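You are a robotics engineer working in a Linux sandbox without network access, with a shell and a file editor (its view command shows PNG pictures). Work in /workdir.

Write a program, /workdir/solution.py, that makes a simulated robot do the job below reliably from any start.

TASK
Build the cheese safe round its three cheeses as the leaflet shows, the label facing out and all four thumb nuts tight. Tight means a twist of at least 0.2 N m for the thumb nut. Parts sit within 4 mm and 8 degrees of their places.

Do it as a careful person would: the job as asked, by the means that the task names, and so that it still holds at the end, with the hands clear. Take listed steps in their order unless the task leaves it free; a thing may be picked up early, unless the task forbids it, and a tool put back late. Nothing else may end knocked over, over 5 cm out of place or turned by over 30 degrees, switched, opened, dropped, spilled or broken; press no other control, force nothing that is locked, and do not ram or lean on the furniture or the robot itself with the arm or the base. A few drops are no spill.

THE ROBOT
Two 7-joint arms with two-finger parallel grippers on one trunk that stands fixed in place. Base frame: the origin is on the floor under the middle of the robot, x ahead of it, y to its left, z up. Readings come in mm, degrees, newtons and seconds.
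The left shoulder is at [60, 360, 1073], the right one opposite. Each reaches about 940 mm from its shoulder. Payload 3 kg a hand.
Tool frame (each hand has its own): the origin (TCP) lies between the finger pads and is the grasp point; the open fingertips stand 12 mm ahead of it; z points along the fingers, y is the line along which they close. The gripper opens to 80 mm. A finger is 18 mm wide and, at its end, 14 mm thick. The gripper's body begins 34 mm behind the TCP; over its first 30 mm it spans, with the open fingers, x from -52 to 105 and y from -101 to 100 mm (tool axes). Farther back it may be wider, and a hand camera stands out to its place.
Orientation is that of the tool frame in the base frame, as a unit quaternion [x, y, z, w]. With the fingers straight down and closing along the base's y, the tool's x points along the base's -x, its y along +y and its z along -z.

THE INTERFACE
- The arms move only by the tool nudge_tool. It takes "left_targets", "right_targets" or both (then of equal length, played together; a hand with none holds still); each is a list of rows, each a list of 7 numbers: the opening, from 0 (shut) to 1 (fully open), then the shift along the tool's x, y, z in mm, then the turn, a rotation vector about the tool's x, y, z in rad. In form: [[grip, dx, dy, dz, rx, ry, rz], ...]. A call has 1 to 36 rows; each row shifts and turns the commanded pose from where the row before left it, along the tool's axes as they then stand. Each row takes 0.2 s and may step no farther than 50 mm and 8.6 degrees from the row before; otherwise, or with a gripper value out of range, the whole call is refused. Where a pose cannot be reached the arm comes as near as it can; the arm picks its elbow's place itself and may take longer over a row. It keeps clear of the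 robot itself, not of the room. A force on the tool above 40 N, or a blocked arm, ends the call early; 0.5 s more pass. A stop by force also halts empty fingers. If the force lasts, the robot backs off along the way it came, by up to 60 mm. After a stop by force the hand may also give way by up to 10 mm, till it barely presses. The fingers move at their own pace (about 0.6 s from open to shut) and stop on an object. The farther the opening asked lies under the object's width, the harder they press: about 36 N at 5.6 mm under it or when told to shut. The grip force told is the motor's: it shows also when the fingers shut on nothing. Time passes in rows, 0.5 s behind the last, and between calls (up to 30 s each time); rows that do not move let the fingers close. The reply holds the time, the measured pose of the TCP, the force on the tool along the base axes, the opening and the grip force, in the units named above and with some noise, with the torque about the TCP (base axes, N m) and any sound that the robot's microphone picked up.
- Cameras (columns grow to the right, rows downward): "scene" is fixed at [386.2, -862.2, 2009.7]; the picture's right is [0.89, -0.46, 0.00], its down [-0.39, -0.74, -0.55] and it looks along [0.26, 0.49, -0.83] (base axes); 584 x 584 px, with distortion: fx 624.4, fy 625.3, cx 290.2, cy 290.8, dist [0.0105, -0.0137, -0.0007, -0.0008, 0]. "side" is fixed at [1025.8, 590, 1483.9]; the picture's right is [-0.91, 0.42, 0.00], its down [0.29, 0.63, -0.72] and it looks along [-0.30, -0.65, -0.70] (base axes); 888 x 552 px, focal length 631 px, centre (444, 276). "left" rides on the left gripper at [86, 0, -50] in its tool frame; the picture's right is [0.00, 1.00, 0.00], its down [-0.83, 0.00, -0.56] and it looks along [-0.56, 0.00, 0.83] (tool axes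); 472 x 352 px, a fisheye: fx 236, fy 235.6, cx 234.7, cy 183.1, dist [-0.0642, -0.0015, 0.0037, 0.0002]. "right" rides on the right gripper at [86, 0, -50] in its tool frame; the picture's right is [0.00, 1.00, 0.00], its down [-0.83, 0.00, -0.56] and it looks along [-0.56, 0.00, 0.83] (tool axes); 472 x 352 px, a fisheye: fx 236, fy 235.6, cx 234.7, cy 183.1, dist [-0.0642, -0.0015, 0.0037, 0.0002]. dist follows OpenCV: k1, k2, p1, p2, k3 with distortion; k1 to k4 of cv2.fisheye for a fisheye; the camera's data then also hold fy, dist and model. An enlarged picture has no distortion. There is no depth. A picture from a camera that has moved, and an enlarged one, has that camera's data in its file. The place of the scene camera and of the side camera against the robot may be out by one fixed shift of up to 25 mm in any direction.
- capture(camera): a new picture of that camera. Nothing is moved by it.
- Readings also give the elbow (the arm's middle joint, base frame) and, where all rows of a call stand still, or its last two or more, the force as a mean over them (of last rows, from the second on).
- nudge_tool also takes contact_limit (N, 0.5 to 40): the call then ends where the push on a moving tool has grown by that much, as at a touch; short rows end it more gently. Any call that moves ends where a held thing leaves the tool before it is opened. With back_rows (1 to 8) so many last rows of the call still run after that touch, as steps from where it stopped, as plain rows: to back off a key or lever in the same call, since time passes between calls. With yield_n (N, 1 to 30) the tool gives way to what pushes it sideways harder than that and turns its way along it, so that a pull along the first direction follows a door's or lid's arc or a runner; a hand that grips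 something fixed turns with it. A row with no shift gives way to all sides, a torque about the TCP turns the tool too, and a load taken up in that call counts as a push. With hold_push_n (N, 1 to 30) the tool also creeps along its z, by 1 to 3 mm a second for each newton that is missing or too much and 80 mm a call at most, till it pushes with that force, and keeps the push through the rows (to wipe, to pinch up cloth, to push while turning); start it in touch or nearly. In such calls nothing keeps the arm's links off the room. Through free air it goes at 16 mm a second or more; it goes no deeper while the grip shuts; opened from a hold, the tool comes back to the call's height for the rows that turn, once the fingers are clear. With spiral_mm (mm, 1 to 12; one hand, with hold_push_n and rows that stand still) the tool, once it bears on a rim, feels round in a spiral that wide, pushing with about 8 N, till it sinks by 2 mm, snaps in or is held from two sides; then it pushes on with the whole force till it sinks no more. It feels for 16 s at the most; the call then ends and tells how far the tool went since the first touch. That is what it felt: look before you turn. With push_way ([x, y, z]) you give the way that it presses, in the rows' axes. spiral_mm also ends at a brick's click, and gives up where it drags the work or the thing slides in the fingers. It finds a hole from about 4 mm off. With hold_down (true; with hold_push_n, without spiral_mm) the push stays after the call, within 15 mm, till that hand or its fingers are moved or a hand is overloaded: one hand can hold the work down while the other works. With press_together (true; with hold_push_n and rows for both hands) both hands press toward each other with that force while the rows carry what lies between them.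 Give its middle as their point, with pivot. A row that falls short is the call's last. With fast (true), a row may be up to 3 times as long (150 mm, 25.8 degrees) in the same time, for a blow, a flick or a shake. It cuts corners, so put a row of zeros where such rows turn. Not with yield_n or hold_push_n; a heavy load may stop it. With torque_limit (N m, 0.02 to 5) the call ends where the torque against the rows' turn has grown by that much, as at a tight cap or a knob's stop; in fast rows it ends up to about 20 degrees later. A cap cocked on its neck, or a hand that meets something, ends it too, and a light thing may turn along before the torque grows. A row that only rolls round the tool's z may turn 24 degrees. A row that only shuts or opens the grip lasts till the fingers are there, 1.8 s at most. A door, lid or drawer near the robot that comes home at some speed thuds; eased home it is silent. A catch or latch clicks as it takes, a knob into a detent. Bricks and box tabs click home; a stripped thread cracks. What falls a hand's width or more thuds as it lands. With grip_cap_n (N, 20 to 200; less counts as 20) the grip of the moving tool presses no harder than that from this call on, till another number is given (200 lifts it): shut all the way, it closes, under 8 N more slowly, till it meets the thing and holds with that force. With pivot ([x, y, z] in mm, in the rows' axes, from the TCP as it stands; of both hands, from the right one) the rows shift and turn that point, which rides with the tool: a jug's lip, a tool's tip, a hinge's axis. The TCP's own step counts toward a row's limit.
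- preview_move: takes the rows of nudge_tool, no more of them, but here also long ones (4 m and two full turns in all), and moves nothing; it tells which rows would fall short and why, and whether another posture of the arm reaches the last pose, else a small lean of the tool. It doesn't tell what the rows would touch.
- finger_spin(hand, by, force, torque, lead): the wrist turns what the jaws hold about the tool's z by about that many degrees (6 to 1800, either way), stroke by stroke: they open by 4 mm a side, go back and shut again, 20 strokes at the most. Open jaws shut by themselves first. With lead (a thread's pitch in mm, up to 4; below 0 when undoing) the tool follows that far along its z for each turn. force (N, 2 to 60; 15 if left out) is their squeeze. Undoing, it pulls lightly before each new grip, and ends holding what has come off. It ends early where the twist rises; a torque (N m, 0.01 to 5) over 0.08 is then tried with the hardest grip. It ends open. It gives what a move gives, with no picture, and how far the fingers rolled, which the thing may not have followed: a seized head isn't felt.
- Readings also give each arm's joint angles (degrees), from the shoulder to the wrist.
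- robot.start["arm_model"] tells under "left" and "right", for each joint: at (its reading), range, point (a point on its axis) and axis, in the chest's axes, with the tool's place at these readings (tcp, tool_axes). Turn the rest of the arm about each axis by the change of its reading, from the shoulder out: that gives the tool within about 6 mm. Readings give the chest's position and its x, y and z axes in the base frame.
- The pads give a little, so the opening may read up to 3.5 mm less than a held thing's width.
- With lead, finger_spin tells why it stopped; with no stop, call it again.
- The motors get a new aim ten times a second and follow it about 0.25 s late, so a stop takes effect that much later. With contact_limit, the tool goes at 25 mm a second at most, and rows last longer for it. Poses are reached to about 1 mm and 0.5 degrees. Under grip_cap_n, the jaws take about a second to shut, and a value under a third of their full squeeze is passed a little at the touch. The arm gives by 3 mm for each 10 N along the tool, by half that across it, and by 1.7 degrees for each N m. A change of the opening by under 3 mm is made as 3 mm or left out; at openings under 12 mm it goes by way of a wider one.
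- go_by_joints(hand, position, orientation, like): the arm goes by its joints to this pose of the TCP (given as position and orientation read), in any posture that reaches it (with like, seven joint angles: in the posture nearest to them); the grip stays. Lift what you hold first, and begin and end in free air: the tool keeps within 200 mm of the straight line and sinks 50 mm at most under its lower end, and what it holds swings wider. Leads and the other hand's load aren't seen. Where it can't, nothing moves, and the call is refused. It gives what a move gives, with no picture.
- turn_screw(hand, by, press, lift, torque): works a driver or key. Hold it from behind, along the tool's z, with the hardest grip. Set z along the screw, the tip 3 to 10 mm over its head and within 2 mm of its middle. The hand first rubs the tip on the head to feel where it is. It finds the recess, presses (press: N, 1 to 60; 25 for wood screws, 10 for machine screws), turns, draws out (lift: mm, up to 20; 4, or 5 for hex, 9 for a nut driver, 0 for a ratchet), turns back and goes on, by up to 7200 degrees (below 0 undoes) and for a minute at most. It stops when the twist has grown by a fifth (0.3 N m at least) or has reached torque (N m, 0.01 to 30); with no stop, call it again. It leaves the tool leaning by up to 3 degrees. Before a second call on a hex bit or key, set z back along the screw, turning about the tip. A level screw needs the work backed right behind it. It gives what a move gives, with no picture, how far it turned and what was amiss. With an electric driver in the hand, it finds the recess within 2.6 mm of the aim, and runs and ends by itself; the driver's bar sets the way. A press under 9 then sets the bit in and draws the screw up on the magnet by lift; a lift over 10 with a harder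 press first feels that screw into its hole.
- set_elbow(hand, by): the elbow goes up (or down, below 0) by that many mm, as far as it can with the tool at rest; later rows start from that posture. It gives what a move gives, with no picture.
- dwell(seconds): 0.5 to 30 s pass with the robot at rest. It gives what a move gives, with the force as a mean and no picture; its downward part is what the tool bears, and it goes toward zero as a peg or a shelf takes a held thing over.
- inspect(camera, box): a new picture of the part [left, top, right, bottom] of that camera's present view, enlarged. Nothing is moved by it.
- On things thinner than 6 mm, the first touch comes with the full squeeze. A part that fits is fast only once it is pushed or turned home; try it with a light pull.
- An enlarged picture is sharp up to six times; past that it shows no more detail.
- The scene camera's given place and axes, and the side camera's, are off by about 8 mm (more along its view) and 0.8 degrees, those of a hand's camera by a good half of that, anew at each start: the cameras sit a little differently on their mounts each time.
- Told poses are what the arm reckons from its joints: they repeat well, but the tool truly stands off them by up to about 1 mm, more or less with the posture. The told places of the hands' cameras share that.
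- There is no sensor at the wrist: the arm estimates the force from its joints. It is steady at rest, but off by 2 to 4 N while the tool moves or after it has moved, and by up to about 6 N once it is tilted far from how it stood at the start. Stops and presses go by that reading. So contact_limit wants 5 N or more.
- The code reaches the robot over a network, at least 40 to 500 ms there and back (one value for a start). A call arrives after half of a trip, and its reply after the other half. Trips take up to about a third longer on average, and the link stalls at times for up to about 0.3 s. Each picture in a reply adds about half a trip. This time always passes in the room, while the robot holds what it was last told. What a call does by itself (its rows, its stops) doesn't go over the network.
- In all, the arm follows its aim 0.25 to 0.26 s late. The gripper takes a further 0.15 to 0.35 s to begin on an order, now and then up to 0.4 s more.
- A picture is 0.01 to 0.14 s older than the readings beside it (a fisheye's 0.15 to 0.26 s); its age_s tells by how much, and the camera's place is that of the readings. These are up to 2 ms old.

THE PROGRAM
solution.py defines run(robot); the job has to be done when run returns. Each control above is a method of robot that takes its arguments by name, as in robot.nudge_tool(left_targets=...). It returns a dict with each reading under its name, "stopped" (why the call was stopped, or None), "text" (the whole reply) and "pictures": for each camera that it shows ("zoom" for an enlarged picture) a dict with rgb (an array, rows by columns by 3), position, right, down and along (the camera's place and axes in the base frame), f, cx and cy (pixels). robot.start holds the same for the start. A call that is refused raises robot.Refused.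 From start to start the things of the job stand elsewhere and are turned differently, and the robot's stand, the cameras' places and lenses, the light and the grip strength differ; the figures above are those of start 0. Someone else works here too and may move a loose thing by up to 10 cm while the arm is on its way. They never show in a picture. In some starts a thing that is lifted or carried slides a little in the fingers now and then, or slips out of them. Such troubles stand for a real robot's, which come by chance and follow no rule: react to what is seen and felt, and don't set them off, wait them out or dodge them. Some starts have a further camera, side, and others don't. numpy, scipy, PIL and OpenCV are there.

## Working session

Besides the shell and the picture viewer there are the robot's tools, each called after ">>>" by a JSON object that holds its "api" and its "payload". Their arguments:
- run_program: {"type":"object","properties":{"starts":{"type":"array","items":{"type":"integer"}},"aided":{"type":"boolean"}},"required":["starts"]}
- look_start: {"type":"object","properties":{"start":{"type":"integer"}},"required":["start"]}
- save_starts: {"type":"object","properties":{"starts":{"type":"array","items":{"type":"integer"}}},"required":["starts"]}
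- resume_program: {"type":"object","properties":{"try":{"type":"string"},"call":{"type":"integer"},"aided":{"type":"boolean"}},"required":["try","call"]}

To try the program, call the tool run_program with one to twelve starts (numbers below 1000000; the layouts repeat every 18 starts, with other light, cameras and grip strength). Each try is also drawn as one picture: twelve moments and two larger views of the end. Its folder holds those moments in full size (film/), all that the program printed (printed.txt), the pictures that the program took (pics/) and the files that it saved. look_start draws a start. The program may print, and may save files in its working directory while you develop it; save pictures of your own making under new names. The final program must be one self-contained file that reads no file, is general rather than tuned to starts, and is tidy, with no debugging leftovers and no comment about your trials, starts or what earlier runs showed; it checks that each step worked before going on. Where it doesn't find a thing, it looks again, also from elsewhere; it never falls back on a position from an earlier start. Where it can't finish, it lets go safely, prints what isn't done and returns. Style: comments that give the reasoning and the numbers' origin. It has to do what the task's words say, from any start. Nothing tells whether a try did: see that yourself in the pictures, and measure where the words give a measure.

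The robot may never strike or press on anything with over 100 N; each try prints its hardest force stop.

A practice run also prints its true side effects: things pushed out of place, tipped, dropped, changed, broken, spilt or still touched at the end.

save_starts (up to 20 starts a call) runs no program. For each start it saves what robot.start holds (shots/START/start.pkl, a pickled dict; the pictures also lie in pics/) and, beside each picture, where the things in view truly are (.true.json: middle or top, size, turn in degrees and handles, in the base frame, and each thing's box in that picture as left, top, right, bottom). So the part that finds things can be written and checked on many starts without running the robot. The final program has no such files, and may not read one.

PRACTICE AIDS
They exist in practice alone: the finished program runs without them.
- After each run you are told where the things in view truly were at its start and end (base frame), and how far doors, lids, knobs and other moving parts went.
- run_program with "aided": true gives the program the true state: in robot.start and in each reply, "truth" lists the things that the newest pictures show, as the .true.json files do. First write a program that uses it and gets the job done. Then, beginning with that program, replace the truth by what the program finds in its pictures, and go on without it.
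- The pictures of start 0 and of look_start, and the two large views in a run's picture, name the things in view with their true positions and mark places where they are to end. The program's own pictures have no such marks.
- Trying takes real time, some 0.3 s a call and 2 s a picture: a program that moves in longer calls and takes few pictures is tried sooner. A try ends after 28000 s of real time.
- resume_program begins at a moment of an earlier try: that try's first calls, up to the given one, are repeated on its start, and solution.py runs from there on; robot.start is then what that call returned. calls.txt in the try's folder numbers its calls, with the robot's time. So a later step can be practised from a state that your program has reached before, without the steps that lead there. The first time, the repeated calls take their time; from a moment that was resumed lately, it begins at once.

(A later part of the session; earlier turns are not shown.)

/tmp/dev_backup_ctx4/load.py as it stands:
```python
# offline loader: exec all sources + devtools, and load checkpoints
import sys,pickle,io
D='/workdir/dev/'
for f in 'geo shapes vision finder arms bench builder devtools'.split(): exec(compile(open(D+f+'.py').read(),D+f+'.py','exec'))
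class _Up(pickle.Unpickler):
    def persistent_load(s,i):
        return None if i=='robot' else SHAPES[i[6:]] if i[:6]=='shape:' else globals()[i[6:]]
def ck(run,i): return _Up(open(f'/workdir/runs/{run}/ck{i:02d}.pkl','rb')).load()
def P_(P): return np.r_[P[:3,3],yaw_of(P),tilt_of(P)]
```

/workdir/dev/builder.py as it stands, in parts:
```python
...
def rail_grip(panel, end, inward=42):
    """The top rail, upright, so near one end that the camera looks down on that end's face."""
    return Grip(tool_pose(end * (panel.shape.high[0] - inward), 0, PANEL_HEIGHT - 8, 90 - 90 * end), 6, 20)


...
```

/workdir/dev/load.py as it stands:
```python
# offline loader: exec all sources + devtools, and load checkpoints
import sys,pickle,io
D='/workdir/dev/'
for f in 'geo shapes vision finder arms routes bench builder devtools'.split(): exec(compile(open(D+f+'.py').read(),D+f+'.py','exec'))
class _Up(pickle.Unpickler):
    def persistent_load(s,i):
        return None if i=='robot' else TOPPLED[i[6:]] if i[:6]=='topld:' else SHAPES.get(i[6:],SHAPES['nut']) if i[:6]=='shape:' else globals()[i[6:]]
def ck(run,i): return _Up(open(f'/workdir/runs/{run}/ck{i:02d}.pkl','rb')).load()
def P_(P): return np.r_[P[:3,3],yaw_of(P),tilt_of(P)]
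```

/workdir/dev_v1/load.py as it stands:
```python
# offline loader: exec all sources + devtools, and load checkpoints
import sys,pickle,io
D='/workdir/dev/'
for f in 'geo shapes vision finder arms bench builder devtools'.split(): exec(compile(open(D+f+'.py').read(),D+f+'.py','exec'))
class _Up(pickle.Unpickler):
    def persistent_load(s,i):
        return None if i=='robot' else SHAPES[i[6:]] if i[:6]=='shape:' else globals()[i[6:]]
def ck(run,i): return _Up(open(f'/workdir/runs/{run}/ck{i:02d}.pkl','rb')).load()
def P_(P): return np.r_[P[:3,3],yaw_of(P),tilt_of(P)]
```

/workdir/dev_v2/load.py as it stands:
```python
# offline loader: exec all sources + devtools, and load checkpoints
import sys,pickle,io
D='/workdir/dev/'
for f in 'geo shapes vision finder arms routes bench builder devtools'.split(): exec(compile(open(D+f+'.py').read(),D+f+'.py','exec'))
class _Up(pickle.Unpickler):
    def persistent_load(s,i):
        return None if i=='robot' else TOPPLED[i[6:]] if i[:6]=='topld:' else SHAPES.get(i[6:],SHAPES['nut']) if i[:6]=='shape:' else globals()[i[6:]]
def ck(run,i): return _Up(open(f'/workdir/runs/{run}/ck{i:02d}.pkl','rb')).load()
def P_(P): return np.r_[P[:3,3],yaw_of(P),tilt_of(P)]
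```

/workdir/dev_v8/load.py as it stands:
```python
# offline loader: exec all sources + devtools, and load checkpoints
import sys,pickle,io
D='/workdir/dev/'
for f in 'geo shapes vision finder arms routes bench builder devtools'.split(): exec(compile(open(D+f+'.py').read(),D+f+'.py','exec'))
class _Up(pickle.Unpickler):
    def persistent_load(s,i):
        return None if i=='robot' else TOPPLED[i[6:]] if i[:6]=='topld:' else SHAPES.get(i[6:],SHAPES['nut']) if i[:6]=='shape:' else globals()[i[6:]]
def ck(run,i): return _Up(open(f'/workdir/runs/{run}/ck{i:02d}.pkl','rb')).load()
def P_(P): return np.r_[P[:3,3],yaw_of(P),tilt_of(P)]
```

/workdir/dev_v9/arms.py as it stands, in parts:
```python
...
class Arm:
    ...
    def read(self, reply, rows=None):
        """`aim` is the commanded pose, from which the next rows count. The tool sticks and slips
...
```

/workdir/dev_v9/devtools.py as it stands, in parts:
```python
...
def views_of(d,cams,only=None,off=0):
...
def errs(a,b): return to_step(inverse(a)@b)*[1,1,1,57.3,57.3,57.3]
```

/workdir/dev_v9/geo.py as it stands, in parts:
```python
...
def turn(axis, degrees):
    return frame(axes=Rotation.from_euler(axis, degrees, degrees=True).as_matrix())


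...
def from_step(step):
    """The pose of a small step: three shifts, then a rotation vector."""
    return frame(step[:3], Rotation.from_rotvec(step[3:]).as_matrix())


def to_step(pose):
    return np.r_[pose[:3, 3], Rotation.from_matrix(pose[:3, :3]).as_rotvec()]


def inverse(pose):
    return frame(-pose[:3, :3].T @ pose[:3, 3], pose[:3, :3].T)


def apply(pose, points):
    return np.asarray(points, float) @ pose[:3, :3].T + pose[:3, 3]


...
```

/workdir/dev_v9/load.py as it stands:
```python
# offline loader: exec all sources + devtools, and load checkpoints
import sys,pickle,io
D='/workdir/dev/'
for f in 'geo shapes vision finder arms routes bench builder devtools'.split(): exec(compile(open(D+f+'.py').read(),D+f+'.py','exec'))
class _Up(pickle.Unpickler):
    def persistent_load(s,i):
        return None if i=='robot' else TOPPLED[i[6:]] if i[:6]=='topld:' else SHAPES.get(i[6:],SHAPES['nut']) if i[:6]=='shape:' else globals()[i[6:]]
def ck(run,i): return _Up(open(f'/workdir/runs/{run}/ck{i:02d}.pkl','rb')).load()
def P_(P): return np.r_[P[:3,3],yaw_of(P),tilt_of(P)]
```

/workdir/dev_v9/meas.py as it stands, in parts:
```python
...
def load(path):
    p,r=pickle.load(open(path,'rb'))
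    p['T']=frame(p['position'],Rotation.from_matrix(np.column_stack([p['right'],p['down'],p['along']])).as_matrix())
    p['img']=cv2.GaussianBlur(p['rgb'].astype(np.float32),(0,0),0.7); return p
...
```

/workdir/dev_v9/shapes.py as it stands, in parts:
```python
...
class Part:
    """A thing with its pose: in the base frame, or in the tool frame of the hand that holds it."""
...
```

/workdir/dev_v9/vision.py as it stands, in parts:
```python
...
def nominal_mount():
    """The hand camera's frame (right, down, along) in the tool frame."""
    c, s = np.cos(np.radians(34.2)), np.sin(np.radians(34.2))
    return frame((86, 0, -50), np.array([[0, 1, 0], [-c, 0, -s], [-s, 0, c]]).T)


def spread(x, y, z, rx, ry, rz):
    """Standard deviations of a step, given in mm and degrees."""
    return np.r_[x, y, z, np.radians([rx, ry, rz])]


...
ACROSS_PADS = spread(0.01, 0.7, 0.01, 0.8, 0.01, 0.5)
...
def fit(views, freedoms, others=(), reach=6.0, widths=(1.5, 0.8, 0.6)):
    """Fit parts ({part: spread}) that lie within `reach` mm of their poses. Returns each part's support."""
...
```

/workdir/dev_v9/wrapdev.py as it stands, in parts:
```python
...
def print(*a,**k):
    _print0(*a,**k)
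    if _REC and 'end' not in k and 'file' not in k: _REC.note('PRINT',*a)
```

View /tmp/a.png

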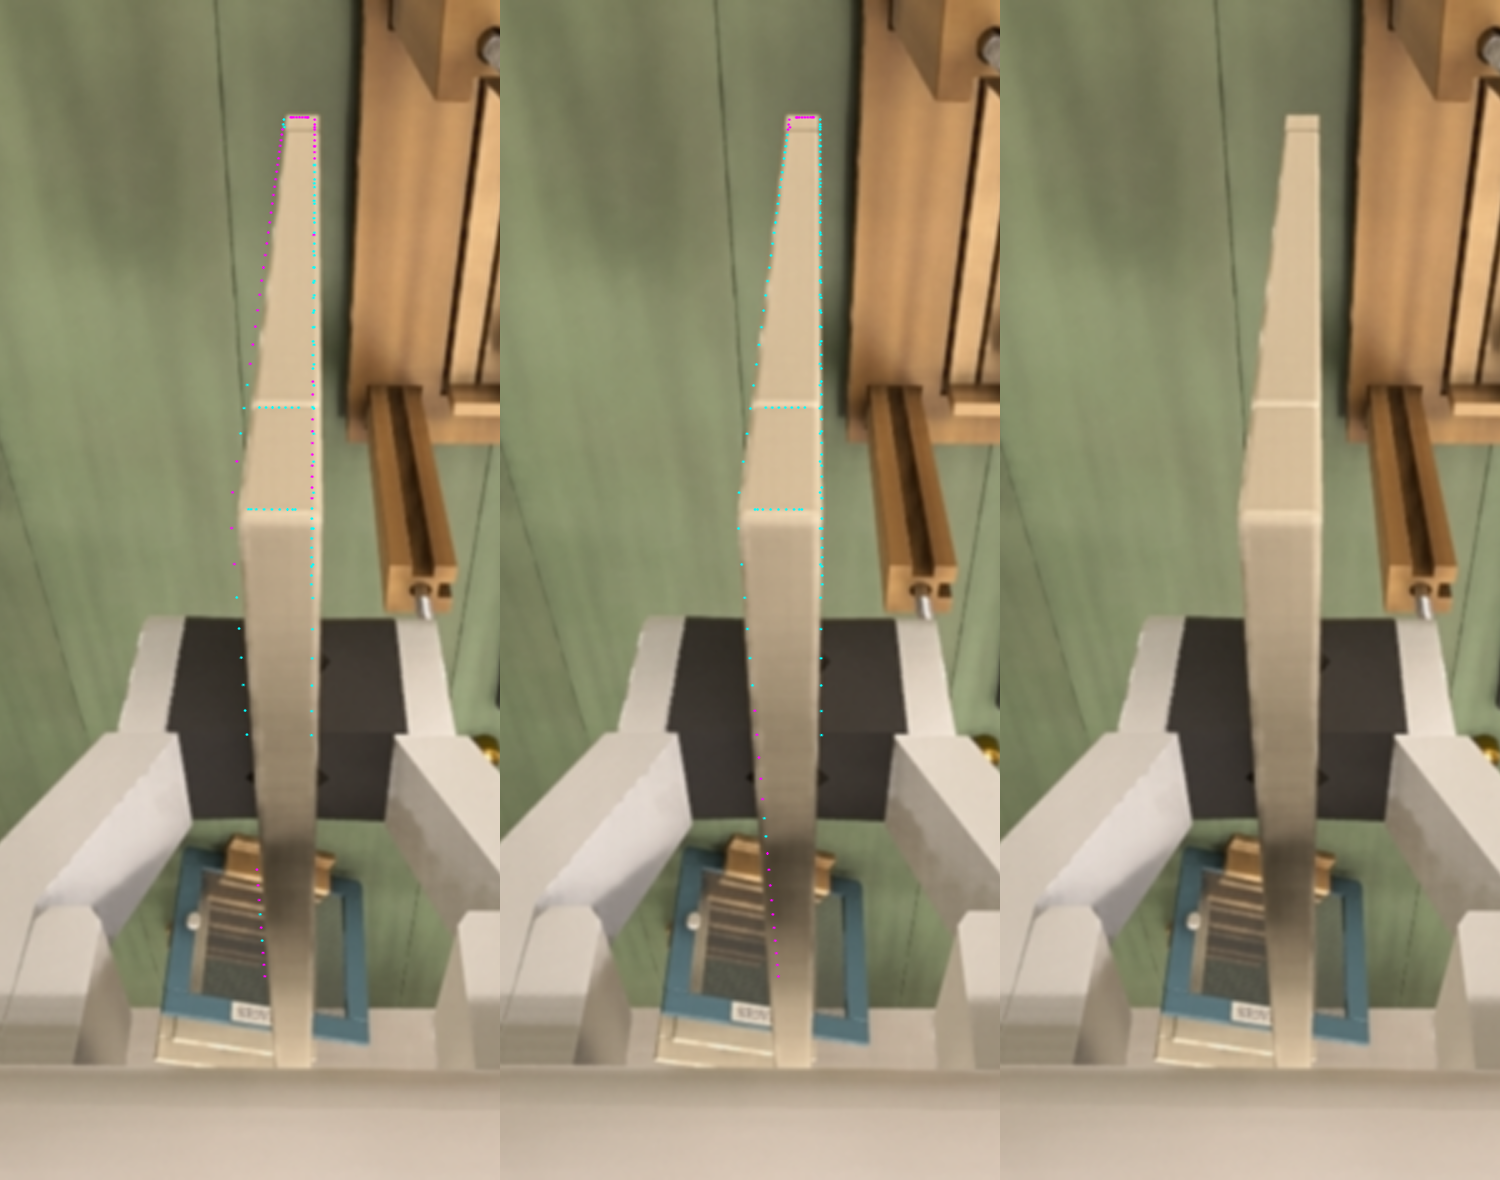

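```bash
cd /workdir; cat > /tmp/p2.py <<'E'
exec(open('/workdir/dev/load.py').read())
import re,os
data=[]
for d in sorted(glob.glob('/workdir/runs/02[34]_*')):
    run=os.path.basename(d)
    if not os.path.exists(d+'/ck12.pkl'): continue
    b=ck(run,12); cams={a.name:a.camera for a in b.arms}
    L=open(d+'/log.txt').read().splitlines(); items=[]
    for i,l in enumerate(L):
        m=re.match(r'\[(\d+) \d+\] +fit (\w+ panel) right sup (\S+) d \[(.*?)\] at \[(.*?)\]',l)
        if m:
            at=np.array(m[5].split(),float); dd=np.array(m[4].split(),float)
            after=from_step(at/[1,1,1,57.3,57.3,57.3])@turn('x',180)
            before=after@inverse(from_step(dd/[1,1,1,57.3,57.3,57.3]))
            items.append((int(m[1]),m[2],before))
    V=views_of(d,cams,{i[0] for i in items})
    for n,k,before in items: data.append((run,n,k,before,V[n]))
    print(run,len(items),errs(nominal_mount(),cams['right'].mount),flush=True)
pickle.dump([(r,n,k,p,dict(v.__dict__,camera=v.camera.__dict__)) for r,n,k,p,v in data],open('/tmp/held.pkl','wb'))
E
python3 /tmp/p2.py
```

```text
023_start71 9 [ 2.51  0.4  -5.75  0.05 -0.05  0.5 ]
023_start72 4 [ 0.83  6.14 -7.87  0.09  0.61 -0.11]
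023_start74 4 [ 4.17 -1.25  2.25 -0.06  0.15  0.03]
023_start75 4 [ 1.38  0.02  4.89  0.23  0.04 -0.01]
023_start76 4 [0.1  5.99 7.59 0.11 0.12 0.44]
023_start77 4 [-0.88  4.39 -3.48  0.41 -0.01  0.47]
023_start78 4 [-0.58 -0.81  2.57 -0.43 -0.05 -0.02]
023_start79 4 [-1.82  0.34  6.28 -0.22  0.25 -0.07]
023_start80 4 [-1.67 -3.12  2.13 -0.44  0.08  0.5 ]
023_start81 5 [-6.76  1.11  2.01  0.55  0.29 -0.16]
023_start82 12 [-2.45  1.31 -2.99  0.18 -0.19 -0.51]
024_start83 4 [ 1.54  5.27 -1.46  0.24 -0.01  0.04]
024_start84 4 [-1.27  0.06  5.39  0.07  0.11 -0.26]
024_start85 4 [ 1.41  2.22  1.29  0.19 -0.36  0.08]
024_start86 4 [ 2.75  0.68  4.1   0.12 -0.    0.15]
024_start87 4 [-0.05 -2.11  2.13 -0.19 -0.23  0.14]
024_start88 25 [ 3.03  5.21  1.1  -0.56 -0.21 -0.38]
024_start89 4 [-5.13  1.18 -1.59 -0.23  0.15 -0.61]
024_start90 0 [ 1.17  2.64 -4.42 -0.12 -0.22  0.22]
024_start91 4 [-1.96  6.1   1.08 -0.17  0.35  0.1 ]
024_start92 1 [-4.7  -3.98 -3.54 -0.35 -0.07  0.13]
024_start93 7 [-0.59 -3.85 10.34  0.01 -0.19 -0.29]
024_start94 5 [ 4.83 -1.06 -2.09  0.    0.36 -0.91]
```

```bash
cd /workdir; cat > /tmp/p3.py <<'E'
exec(open('/workdir/dev/load.py').read())
def mk(cls,d):
    o=cls.__new__(cls); o.__dict__.update(d); return o
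data=[(r,n,k,p,mk(View,dict(v,camera=mk(Camera,v['camera'])))) for r,n,k,p,v in pickle.load(open('/tmp/held.pkl','rb'))]
def flat(p):
    s=to_step(p.pose@rail_grip(p,np.sign(p.pose[0,0])).pose)*(1,0,1,0,1,0)
    return from_step(s)@inverse(rail_grip(p,np.sign(p.pose[0,0])).pose)
VAR={'now':ACROSS_PADS,'y+rx':spread(0.01,0.7,0.01,0.8,0.01,0.01),'y+rx.2':spread(0.01,0.7,0.01,0.15,0.01,0.01),'y':spread(0.01,0.7,0.01,0.01,0.01,0.01)}
last=None; res={k:{} for k in VAR}
for r,n,k,pose,v in data:
    if r!=last: print(r)
    last=r; out=[]
    for name,sig in VAR.items():
        p=Part(k,pose,'right'); p.pose=flat(p)
        s=fit([v],{p:sig},reach=4)[p]; h=p.shape.high[0]*np.sign(p.pose[0,0])
        y=apply(p.pose,np.array([(h,0,0),(-h,0,0),(h,0,123)]))[:,1]
        out.append('%s %.2f [%5.2f %5.2f %5.2f]'%(name,s,*y)); res[name].setdefault(r,[]).append(y)
    if len(res['y'][r])<9: print('  ',n,k[:5],' | '.join(out))
for name in VAR: print(name,np.sqrt(np.mean([np.var(v,0) for v in res[name].values()],0)), np.sqrt(np.mean([np.mean(np.square(v),0) for v in res[name].values()],0)))
E
python3 /tmp/p3.py
```

```text
023_start71
   253 long  now 0.78 [ 0.76  3.27  0.08] | y+rx 0.61 [ 0.65  0.66  0.20] | y+rx.2 0.66 [ 0.55  0.55  0.23] | y 0.69 [ 0.24  0.24  0.24]
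   266 long  now 0.72 [ 0.86  3.04  0.16] | y+rx 0.59 [ 0.77  0.78  0.24] | y+rx.2 0.62 [ 0.60  0.60  0.30] | y 0.64 [ 0.38  0.38  0.38]
   279 long  now 0.59 [ 1.48  2.75  0.17] | y+rx 0.52 [ 1.54  1.44  0.17] | y+rx.2 0.50 [ 0.52  0.50  0.31] | y 0.51 [ 0.36  0.36  0.35]
   294 long  now 0.78 [ 0.70  3.34  0.13] | y+rx 0.69 [ 0.59  0.59  0.23] | y+rx.2 0.71 [ 0.51  0.51  0.26] | y 0.73 [ 0.32  0.32  0.32]
   306 long  now 0.77 [ 0.74  3.24  0.17] | y+rx 0.68 [ 0.64  0.63  0.25] | y+rx.2 0.69 [ 0.58  0.58  0.28] | y 0.73 [ 0.39  0.39  0.39]
   345 short now 0.86 [ 0.53  1.44  0.05] | y+rx 0.77 [ 0.58  0.59  0.14] | y+rx.2 0.74 [ 0.46  0.47  0.20] | y 0.74 [ 0.30  0.30  0.29]
   384 short now 0.97 [ 0.47  1.26  0.01] | y+rx 0.85 [ 0.70  0.71  0.06] | y+rx.2 0.87 [ 0.45  0.45  0.10] | y 0.78 [ 0.14  0.14  0.14]
   423 label now 0.77 [ 1.61  2.62  0.03] | y+rx 0.67 [ 1.62  1.64  0.21] | y+rx.2 0.64 [ 1.08  1.09  0.31] | y 0.78 [ 0.25  0.25  0.24]
023_start72
   285 long  now 0.89 [ 0.00 -0.36 -0.07] | y+rx 0.88 [ 0.02  0.02 -0.11] | y+rx.2 0.88 [ 0.00 -0.00 -0.09] | y 0.87 [-0.05 -0.05 -0.05]
   324 short now 0.89 [-0.07  0.42 -0.24] | y+rx 0.90 [-0.14 -0.14 -0.19] | y+rx.2 0.90 [-0.15 -0.15 -0.18] | y 0.90 [-0.17 -0.17 -0.17]
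   366 short now 0.86 [-0.23 -0.10 -0.19] | y+rx 0.87 [-0.26 -0.26 -0.17] | y+rx.2 0.87 [-0.23 -0.23 -0.18] | y 0.87 [-0.20 -0.20 -0.20]
   543 label now 0.84 [-0.03  0.36 -0.19] | y+rx 0.84 [-0.05 -0.05 -0.12] | y+rx.2 0.84 [-0.07 -0.07 -0.11] | y 0.84 [-0.10 -0.10 -0.10]
023_start74
   254 long  now 0.90 [ 0.18 -0.45  0.10] | y+rx 0.90 [-0.06 -0.07  0.16] | y+rx.2 0.90 [-0.05 -0.05  0.12] | y 0.86 [-0.02 -0.03 -0.02]
   293 short now 0.91 [-0.04 -0.11 -0.16] | y+rx 0.92 [-0.07 -0.07 -0.18] | y+rx.2 0.92 [-0.09 -0.09 -0.17] | y 0.92 [-0.14 -0.14 -0.14]
   333 short now 0.80 [ 0.00 -0.06 -0.07] | y+rx 0.79 [-0.02 -0.02 -0.08] | y+rx.2 0.79 [-0.03 -0.03 -0.08] | y 0.80 [-0.06 -0.06 -0.06]
   372 label now 0.91 [-0.12 -0.72  0.11] | y+rx 0.89 [-0.27 -0.28 -0.04] | y+rx.2 0.88 [-0.26 -0.26 -0.07] | y 0.87 [-0.18 -0.19 -0.18]
023_start75
   302 long  now 0.77 [-0.93 -0.72 -0.84] | y+rx 0.75 [-0.96 -0.96 -0.78] | y+rx.2 0.75 [-0.94 -0.93 -0.79] | y 0.76 [-0.84 -0.83 -0.84]
   494 short now 0.72 [-0.76 -0.10 -1.01] | y+rx 0.81 [-1.00 -1.00 -0.80] | y+rx.2 0.79 [-0.95 -0.95 -0.83] | y 0.77 [-0.88 -0.88 -0.88]
   535 short now 0.71 [-1.04 -0.64 -0.87] | y+rx 0.80 [-1.16 -1.16 -0.77] | y+rx.2 0.80 [-1.04 -1.04 -0.80] | y 0.76 [-0.88 -0.88 -0.88]
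   574 label now 0.73 [-0.16  0.50 -0.93] | y+rx 0.83 [-1.19 -1.18 -0.64] | y+rx.2 0.80 [-0.92 -0.91 -0.66] | y 0.84 [-0.64 -0.63 -0.64]
023_start76
   229 long  now 0.96 [ 0.32  0.17  0.10] | y+rx 0.96 [ 0.35  0.35  0.05] | y+rx.2 0.98 [ 0.29  0.29  0.08] | y 0.97 [ 0.16  0.16  0.16]
   270 short now 0.94 [ 0.18  0.35 -0.07] | y+rx 0.92 [ 0.12  0.12 -0.04] | y+rx.2 0.92 [ 0.05  0.05 -0.02] | y 0.92 [-0.00 -0.00 -0.00]
   310 short now 0.84 [-0.02  0.00 -0.03] | y+rx 0.85 [-0.02 -0.02 -0.02] | y+rx.2 0.84 [-0.02 -0.02 -0.02] | y 0.85 [-0.02 -0.02 -0.02]
   349 label now 0.95 [ 0.20  0.42  0.02] | y+rx 0.95 [ 0.18  0.19  0.08] | y+rx.2 0.94 [ 0.16  0.16  0.08] | y 0.94 [ 0.09  0.09  0.09]
023_start77
   340 long  now 0.84 [-0.08 -0.25 -0.27] | y+rx 0.84 [-0.07 -0.07 -0.30] | y+rx.2 0.84 [-0.11 -0.11 -0.28] | y 0.84 [-0.24 -0.24 -0.24]
   382 short now 0.91 [-0.23 -0.37 -0.40] | y+rx 0.91 [-0.21 -0.21 -0.42] | y+rx.2 0.92 [-0.30 -0.30 -0.40] | y 0.91 [-0.38 -0.38 -0.38]
   422 short now 0.90 [-0.31 -0.30 -0.37] | y+rx 0.90 [-0.31 -0.31 -0.36] | y+rx.2 0.90 [-0.32 -0.32 -0.36] | y 0.90 [-0.34 -0.34 -0.35]
   461 label now 0.87 [-0.35 -0.00 -0.39] | y+rx 0.88 [-0.40 -0.40 -0.31] | y+rx.2 0.88 [-0.38 -0.38 -0.32] | y 0.88 [-0.33 -0.32 -0.33]
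023_start78
   250 long  now 0.91 [ 0.22 -0.26 -0.08] | y+rx 0.90 [ 0.27  0.27 -0.17] | y+rx.2 0.91 [ 0.19  0.19 -0.13] | y 0.94 [ 0.02  0.02  0.01]
   292 short now 0.95 [-0.25 -0.32 -0.28] | y+rx 0.96 [-0.21 -0.21 -0.30] | y+rx.2 0.95 [-0.26 -0.26 -0.29] | y 0.94 [-0.29 -0.29 -0.29]
   332 short now 0.89 [-0.23 -0.35 -0.25] | y+rx 0.89 [-0.21 -0.21 -0.28] | y+rx.2 0.89 [-0.23 -0.23 -0.27] | y 0.89 [-0.26 -0.26 -0.26]
   373 label now 0.90 [-0.21 -0.21 -0.20] | y+rx 0.90 [-0.20 -0.20 -0.20] | y+rx.2 0.90 [-0.21 -0.21 -0.20] | y 0.90 [-0.20 -0.20 -0.20]
023_start79
   285 long  now 0.71 [ 0.32 -0.82  0.55] | y+rx 0.86 [ 0.71  0.71  0.33] | y+rx.2 0.84 [ 0.51  0.51  0.39] | y 0.81 [ 0.43  0.43  0.43]
   325 short now 0.71 [-0.25 -0.83  0.45] | y+rx 0.77 [ 0.25  0.25  0.18] | y+rx.2 0.77 [ 0.20  0.20  0.18] | y 0.77 [ 0.18  0.18  0.18]
   367 short now 0.74 [ 0.07 -0.26  0.34] | y+rx 0.80 [ 0.23  0.23  0.21] | y+rx.2 0.80 [ 0.23  0.22  0.21] | y 0.80 [ 0.22  0.21  0.22]
   406 label now 0.78 [ 0.08 -0.71  0.56] | y+rx 0.81 [ 0.23  0.23  0.34] | y+rx.2 0.81 [ 0.26  0.26  0.33] | y 0.82 [ 0.31  0.31  0.31]
023_start80
   246 long  now 0.72 [-0.05 -0.44  0.29] | y+rx 0.77 [ 0.11  0.11  0.21] | y+rx.2 0.77 [ 0.11  0.11  0.20] | y 0.78 [ 0.19  0.19  0.19]
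   286 short now 0.78 [ 0.14  0.32  0.16] | y+rx 0.78 [ 0.08  0.08  0.24] | y+rx.2 0.78 [ 0.13  0.13  0.23] | y 0.78 [ 0.20  0.20  0.20]
   325 short now 0.77 [-0.18 -0.22  0.20] | y+rx 0.76 [-0.18 -0.18  0.19] | y+rx.2 0.76 [-0.06 -0.06  0.16] | y 0.78 [ 0.13  0.13  0.13]
   364 label now 0.90 [-0.00  0.26  0.13] | y+rx 0.90 [-0.02 -0.02  0.22] | y+rx.2 0.91 [ 0.03  0.03  0.20] | y 0.90 [ 0.17  0.17  0.17]
023_start81
   258 long  now 0.87 [-0.89 -0.57 -0.83] | y+rx 0.88 [-0.75 -0.75 -0.71] | y+rx.2 0.87 [-0.75 -0.75 -0.71] | y 0.87 [-0.73 -0.73 -0.73]
   300 short now 0.61 [-0.91 -0.45 -0.43] | y+rx 0.61 [-0.69 -0.69 -0.67] | y+rx.2 0.62 [-0.69 -0.69 -0.68] | y 0.61 [-0.69 -0.69 -0.69]
   315 short now 0.80 [-1.04 -0.74 -1.01] | y+rx 0.80 [-0.93 -0.93 -0.96] | y+rx.2 0.80 [-0.93 -0.93 -0.96] | y 0.80 [-0.94 -0.94 -0.94]
   355 short now 0.56 [-1.20 -0.28  0.33] | y+rx 0.59 [-0.76 -0.75 -0.65] | y+rx.2 0.60 [-0.74 -0.74 -0.67] | y 0.58 [-0.72 -0.72 -0.72]
   396 label now 0.81 [-1.20 -0.42 -1.14] | y+rx 0.78 [-0.77 -0.77 -1.01] | y+rx.2 0.78 [-0.81 -0.80 -0.99] | y 0.81 [-0.96 -0.95 -0.96]
023_start82
   396 long  now 0.89 [-0.39  0.00 -0.54] | y+rx 0.88 [-0.47 -0.47 -0.48] | y+rx.2 0.88 [-0.47 -0.47 -0.48] | y 0.88 [-0.48 -0.48 -0.48]
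   435 short now 0.82 [-0.85 -3.30 -0.50] | y+rx 0.80 [-0.68 -0.68 -0.62] | y+rx.2 0.80 [-0.67 -0.67 -0.62] | y 0.80 [-0.64 -0.64 -0.64]
   446 short now 0.90 [-0.60 -0.86 -0.67] | y+rx 0.90 [-0.56 -0.57 -0.72] | y+rx.2 0.89 [-0.60 -0.60 -0.70] | y 0.89 [-0.67 -0.67 -0.67]
   457 short now 0.88 [-0.73 -3.33 -0.53] | y+rx 0.90 [-0.51 -0.52 -0.71] | y+rx.2 0.88 [-0.55 -0.56 -0.69] | y 0.88 [-0.65 -0.65 -0.65]
   468 short now 0.92 [-0.51 -0.77 -0.67] | y+rx 0.93 [-0.48 -0.49 -0.71] | y+rx.2 0.93 [-0.53 -0.54 -0.69] | y 0.93 [-0.64 -0.64 -0.64]
   479 short now 0.93 [-0.53 -0.80 -0.67] | y+rx 0.94 [-0.50 -0.51 -0.72] | y+rx.2 0.94 [-0.55 -0.56 -0.70] | y 0.92 [-0.66 -0.66 -0.66]
   490 short now 0.82 [-0.50 -0.77 -0.69] | y+rx 0.83 [-0.47 -0.48 -0.73] | y+rx.2 0.82 [-0.53 -0.53 -0.71] | y 0.82 [-0.65 -0.65 -0.66]
   501 short now 0.90 [-0.78 -3.38 -0.54] | y+rx 0.92 [-0.57 -0.58 -0.74] | y+rx.2 0.92 [-0.61 -0.61 -0.72] | y 0.92 [-0.69 -0.69 -0.69]
024_start83
   382 long  now 0.89 [ 0.45  0.33  0.42] | y+rx 0.88 [ 0.46  0.46  0.40] | y+rx.2 0.88 [ 0.45  0.45  0.41] | y 0.87 [ 0.42  0.41  0.42]
   561 short now 0.87 [ 0.35  0.56  0.26] | y+rx 0.85 [ 0.32  0.32  0.28] | y+rx.2 0.85 [ 0.31  0.31  0.28] | y 0.85 [ 0.29  0.29  0.29]
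   603 short now 0.83 [ 0.23  0.48  0.33] | y+rx 0.83 [ 0.17  0.17  0.36] | y+rx.2 0.84 [ 0.26  0.26  0.34] | y 0.84 [ 0.33  0.33  0.33]
   642 label now 0.92 [ 0.29  0.70  0.34] | y+rx 0.93 [ 0.26  0.27  0.41] | y+rx.2 0.93 [ 0.30  0.30  0.40] | y 0.93 [ 0.36  0.36  0.36]
024_start84
   356 long  now 0.63 [ 1.28  0.41  0.53] | y+rx 0.62 [ 1.36  1.36  0.43] | y+rx.2 0.58 [ 0.61  0.60  0.48] | y 0.56 [ 0.52  0.51  0.52]
   395 short now 0.85 [ 0.60 -0.17  0.51] | y+rx 0.79 [ 0.93  0.93  0.39] | y+rx.2 0.74 [ 0.60  0.60  0.47] | y 0.74 [ 0.52  0.51  0.52]
   469 short now 0.73 [ 0.36 -0.15  0.57] | y+rx 0.71 [ 1.01  1.01  0.41] | y+rx.2 0.71 [ 0.43  0.43  0.44] | y 0.71 [ 0.43  0.43  0.43]
   510 label now 0.84 [ 0.52 -0.73  0.71] | y+rx 0.83 [ 0.63  0.63  0.42] | y+rx.2 0.82 [ 0.59  0.58  0.44] | y 0.78 [ 0.50  0.50  0.50]
024_start85
   242 long  now 0.97 [ 0.75  0.07  0.67] | y+rx 0.96 [ 0.81  0.81  0.56] | y+rx.2 0.97 [ 0.77  0.76  0.58] | y 0.96 [ 0.66  0.66  0.66]
   284 short now 0.95 [ 0.72  0.48  0.43] | y+rx 0.97 [ 0.78  0.78  0.39] | y+rx.2 0.96 [ 0.59  0.59  0.43] | y 0.95 [ 0.46  0.45  0.45]
   323 short now 0.97 [ 0.45  0.35  0.42] | y+rx 0.96 [ 0.48  0.48  0.40] | y+rx.2 0.97 [ 0.44  0.44  0.41] | y 0.97 [ 0.42  0.42  0.42]
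   364 label now 0.94 [ 0.54  0.33  0.55] | y+rx 0.94 [ 0.55  0.55  0.53] | y+rx.2 0.94 [ 0.55  0.55  0.53] | y 0.94 [ 0.53  0.53  0.53]
024_start86
   270 long  now 0.76 [ 0.76  1.04  0.50] | y+rx 0.87 [ 0.76  0.76  0.44] | y+rx.2 0.89 [ 0.73  0.73  0.49] | y 0.89 [ 0.60  0.60  0.60]
   311 short now 0.86 [ 0.99  1.37  0.16] | y+rx 0.83 [ 1.14  1.14  0.23] | y+rx.2 0.85 [ 0.97  0.98  0.30] | y 0.62 [ 0.35  0.35  0.35]
   351 short now 0.91 [ 0.85  1.26  0.14] | y+rx 0.87 [ 0.99  0.99  0.21] | y+rx.2 0.88 [ 0.81  0.81  0.28] | y 0.78 [ 0.30  0.30  0.29]
   390 label now 0.92 [ 0.66  0.51  0.38] | y+rx 0.90 [ 0.63  0.62  0.35] | y+rx.2 0.92 [ 0.61  0.61  0.36] | y 0.90 [ 0.44  0.44  0.44]
024_start87
   388 long  now 0.87 [ 0.86  0.01  0.83] | y+rx 0.85 [ 0.92  0.92  0.67] | y+rx.2 0.86 [ 0.86  0.86  0.70] | y 0.87 [ 0.73  0.73  0.73]
   429 short now 0.88 [ 0.36  0.36  0.61] | y+rx 0.89 [ 0.36  0.36  0.62] | y+rx.2 0.90 [ 0.46  0.46  0.60] | y 0.89 [ 0.57  0.57  0.57]
   811 short now 0.88 [ 0.25 -0.08  0.70] | y+rx 0.89 [ 0.31  0.31  0.61] | y+rx.2 0.89 [ 0.39  0.39  0.59] | y 0.90 [ 0.53  0.53  0.53]
   852 label now 0.91 [ 0.38 -0.03  0.75] | y+rx 0.89 [ 0.43  0.42  0.64] | y+rx.2 0.89 [ 0.46  0.46  0.63] | y 0.89 [ 0.58  0.58  0.58]
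024_start88
   239 long  now 0.83 [ 1.15  3.93  0.48] | y+rx 0.84 [ 0.89  0.88  0.65] | y+rx.2 0.86 [ 0.80  0.80  0.68] | y 0.86 [ 0.73  0.73  0.73]
   252 long  now 0.54 [ 2.03  3.23  0.51] | y+rx 0.49 [ 2.04  2.05  0.57] | y+rx.2 0.54 [ 0.68  0.67  0.68] | y 0.52 [ 0.68  0.68  0.68]
   267 long  now 0.78 [ 1.18  3.89  0.39] | y+rx 0.79 [ 0.86  0.86  0.65] | y+rx.2 0.80 [ 0.77  0.77  0.67] | y 0.80 [ 0.68  0.68  0.68]
   280 long  now 0.83 [ 1.07  3.94  0.50] | y+rx 0.83 [ 0.78  0.78  0.67] | y+rx.2 0.82 [ 0.77  0.77  0.68] | y 0.83 [ 0.71  0.71  0.71]
   293 long  now 0.82 [ 1.15  3.69  0.50] | y+rx 0.81 [ 0.89  0.89  0.65] | y+rx.2 0.80 [ 0.83  0.83  0.68] | y 0.81 [ 0.72  0.72  0.72]
   306 long  now 0.76 [ 1.26  3.41  0.54] | y+rx 0.65 [ 1.15  1.14  0.62] | y+rx.2 0.65 [ 0.88  0.87  0.72] | y 0.70 [ 0.77  0.77  0.77]
   319 long  now 0.87 [ 1.04  3.73  0.53] | y+rx 0.91 [ 0.81  0.80  0.67] | y+rx.2 0.92 [ 0.78  0.77  0.70] | y 0.92 [ 0.73  0.73  0.73]
   332 long  now 0.87 [ 1.08  3.66  0.55] | y+rx 0.89 [ 0.85  0.83  0.69] | y+rx.2 0.89 [ 0.81  0.81  0.71] | y 0.90 [ 0.74  0.74  0.74]
024_start89
   385 long  now 0.85 [ 0.14 -0.36 -0.04] | y+rx 0.85 [-0.08 -0.08 -0.14] | y+rx.2 0.85 [-0.08 -0.08 -0.13] | y 0.82 [-0.09 -0.09 -0.09]
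   426 short now 0.85 [ 0.15 -0.42 -0.10] | y+rx 0.88 [-0.02 -0.02 -0.18] | y+rx.2 0.86 [-0.05 -0.06 -0.14] | y 0.86 [-0.08 -0.08 -0.08]
   468 short now 0.91 [-0.06 -0.18 -0.27] | y+rx 0.91 [-0.10 -0.11 -0.34] | y+rx.2 0.90 [-0.12 -0.12 -0.28] | y 0.88 [-0.11 -0.11 -0.11]
   507 label now 0.95 [-0.07 -0.24 -0.05] | y+rx 0.94 [-0.13 -0.13 -0.08] | y+rx.2 0.94 [-0.12 -0.13 -0.08] | y 0.94 [-0.10 -0.10 -0.10]
024_start91
   276 long  now 0.85 [-0.31 -0.33 -0.24] | y+rx 0.85 [-0.31 -0.31 -0.24] | y+rx.2 0.85 [-0.30 -0.30 -0.25] | y 0.85 [-0.27 -0.27 -0.27]
   557 short now 0.90 [-0.49 -0.53 -0.43] | y+rx 0.90 [-0.48 -0.48 -0.45] | y+rx.2 0.90 [-0.48 -0.48 -0.45] | y 0.90 [-0.46 -0.46 -0.46]
   656 short now 0.78 [-0.66 -0.93 -0.32] | y+rx 0.79 [-0.62 -0.62 -0.39] | y+rx.2 0.80 [-0.58 -0.58 -0.41] | y 0.80 [-0.47 -0.47 -0.46]
   782 label now 0.90 [-0.94 -0.46 -0.40] | y+rx 0.88 [-0.96 -0.96 -0.34] | y+rx.2 0.93 [-0.70 -0.70 -0.37] | y 0.88 [-0.38 -0.38 -0.38]
024_start92
   507 long  now 0.76 [-0.10 -1.39 -0.15] | y+rx 0.54 [-0.25 -0.26 -0.33] | y+rx.2 0.61 [-0.36 -0.36 -0.33] | y 0.70 [-0.48 -0.49 -0.48]
024_start93
   240 long  now 0.94 [ 0.33  0.21  0.01] | y+rx 0.93 [ 0.36  0.36 -0.02] | y+rx.2 0.95 [ 0.27  0.27 -0.00] | y 0.96 [ 0.04  0.03  0.04]
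   282 short now 0.85 [ 0.23  0.36 -0.04] | y+rx 0.84 [ 0.18  0.18  0.01] | y+rx.2 0.85 [ 0.14  0.14  0.02] | y 0.84 [ 0.05  0.05  0.04]
   297 short now 0.96 [ 0.11  0.24 -0.03] | y+rx 0.97 [ 0.08  0.08  0.01] | y+rx.2 0.97 [ 0.07  0.07  0.01] | y 0.97 [ 0.03  0.03  0.03]
   339 short now 0.90 [ 0.00  0.04 -0.02] | y+rx 0.90 [-0.00 -0.00 -0.01] | y+rx.2 0.90 [-0.01 -0.01 -0.01] | y 0.90 [-0.01 -0.01 -0.01]
   354 short now 0.91 [ 0.01 -0.08 -0.03] | y+rx 0.90 [ 0.03  0.03 -0.06] | y+rx.2 0.90 [ 0.02  0.02 -0.06] | y 0.90 [-0.03 -0.03 -0.03]
   393 label now 0.94 [-0.05  0.14 -0.03] | y+rx 0.94 [-0.07 -0.07  0.02] | y+rx.2 0.94 [-0.06 -0.06  0.02] | y 0.94 [ 0.01  0.01  0.01]
   404 label now 0.97 [ 0.03  0.25 -0.04] | y+rx 0.97 [-0.01 -0.01  0.02] | y+rx.2 0.97 [-0.01 -0.00  0.02] | y 0.97 [ 0.01  0.02  0.01]
024_start94
   218 long  now 0.79 [-0.93  0.52 -1.14] | y+rx 0.64 [-0.73 -0.72 -1.04] | y+rx.2 0.64 [-0.81 -0.80 -1.01] | y 0.62 [-0.84 -0.84 -0.84]
   259 short now 0.90 [-0.94  0.14 -1.12] | y+rx 0.69 [-0.43 -0.43 -0.55] | y+rx.2 0.67 [-0.44 -0.44 -0.47] | y 0.80 [-0.63 -0.62 -0.63]
   299 short now 0.88 [-0.93  0.26 -1.11] | y+rx 0.62 [-0.34 -0.34 -0.44] | y+rx.2 0.61 [-0.34 -0.33 -0.43] | y 0.66 [-0.52 -0.51 -0.52]
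   338 label now 0.91 [-1.17  0.37 -1.17] | y+rx 0.70 [-0.99 -0.99 -1.19] | y+rx.2 0.70 [-1.03 -1.03 -1.16] | y 0.78 [-0.78 -0.77 -0.78]
   349 label now 0.92 [-1.10  0.46 -1.17] | y+rx 0.70 [-0.94 -0.93 -1.20] | y+rx.2 0.69 [-0.98 -0.97 -1.17] | y 0.68 [-1.07 -1.07 -1.08]
now [0.22 0.39 0.14] [0.65 1.18 0.5 ]
y+rx [0.22 0.22 0.1 ] [0.64 0.64 0.46]
y+rx.2 [0.12 0.12 0.1 ] [0.52 0.52 0.47]
y [0.08 0.08 0.08] [0.47 0.47 0.47]
```

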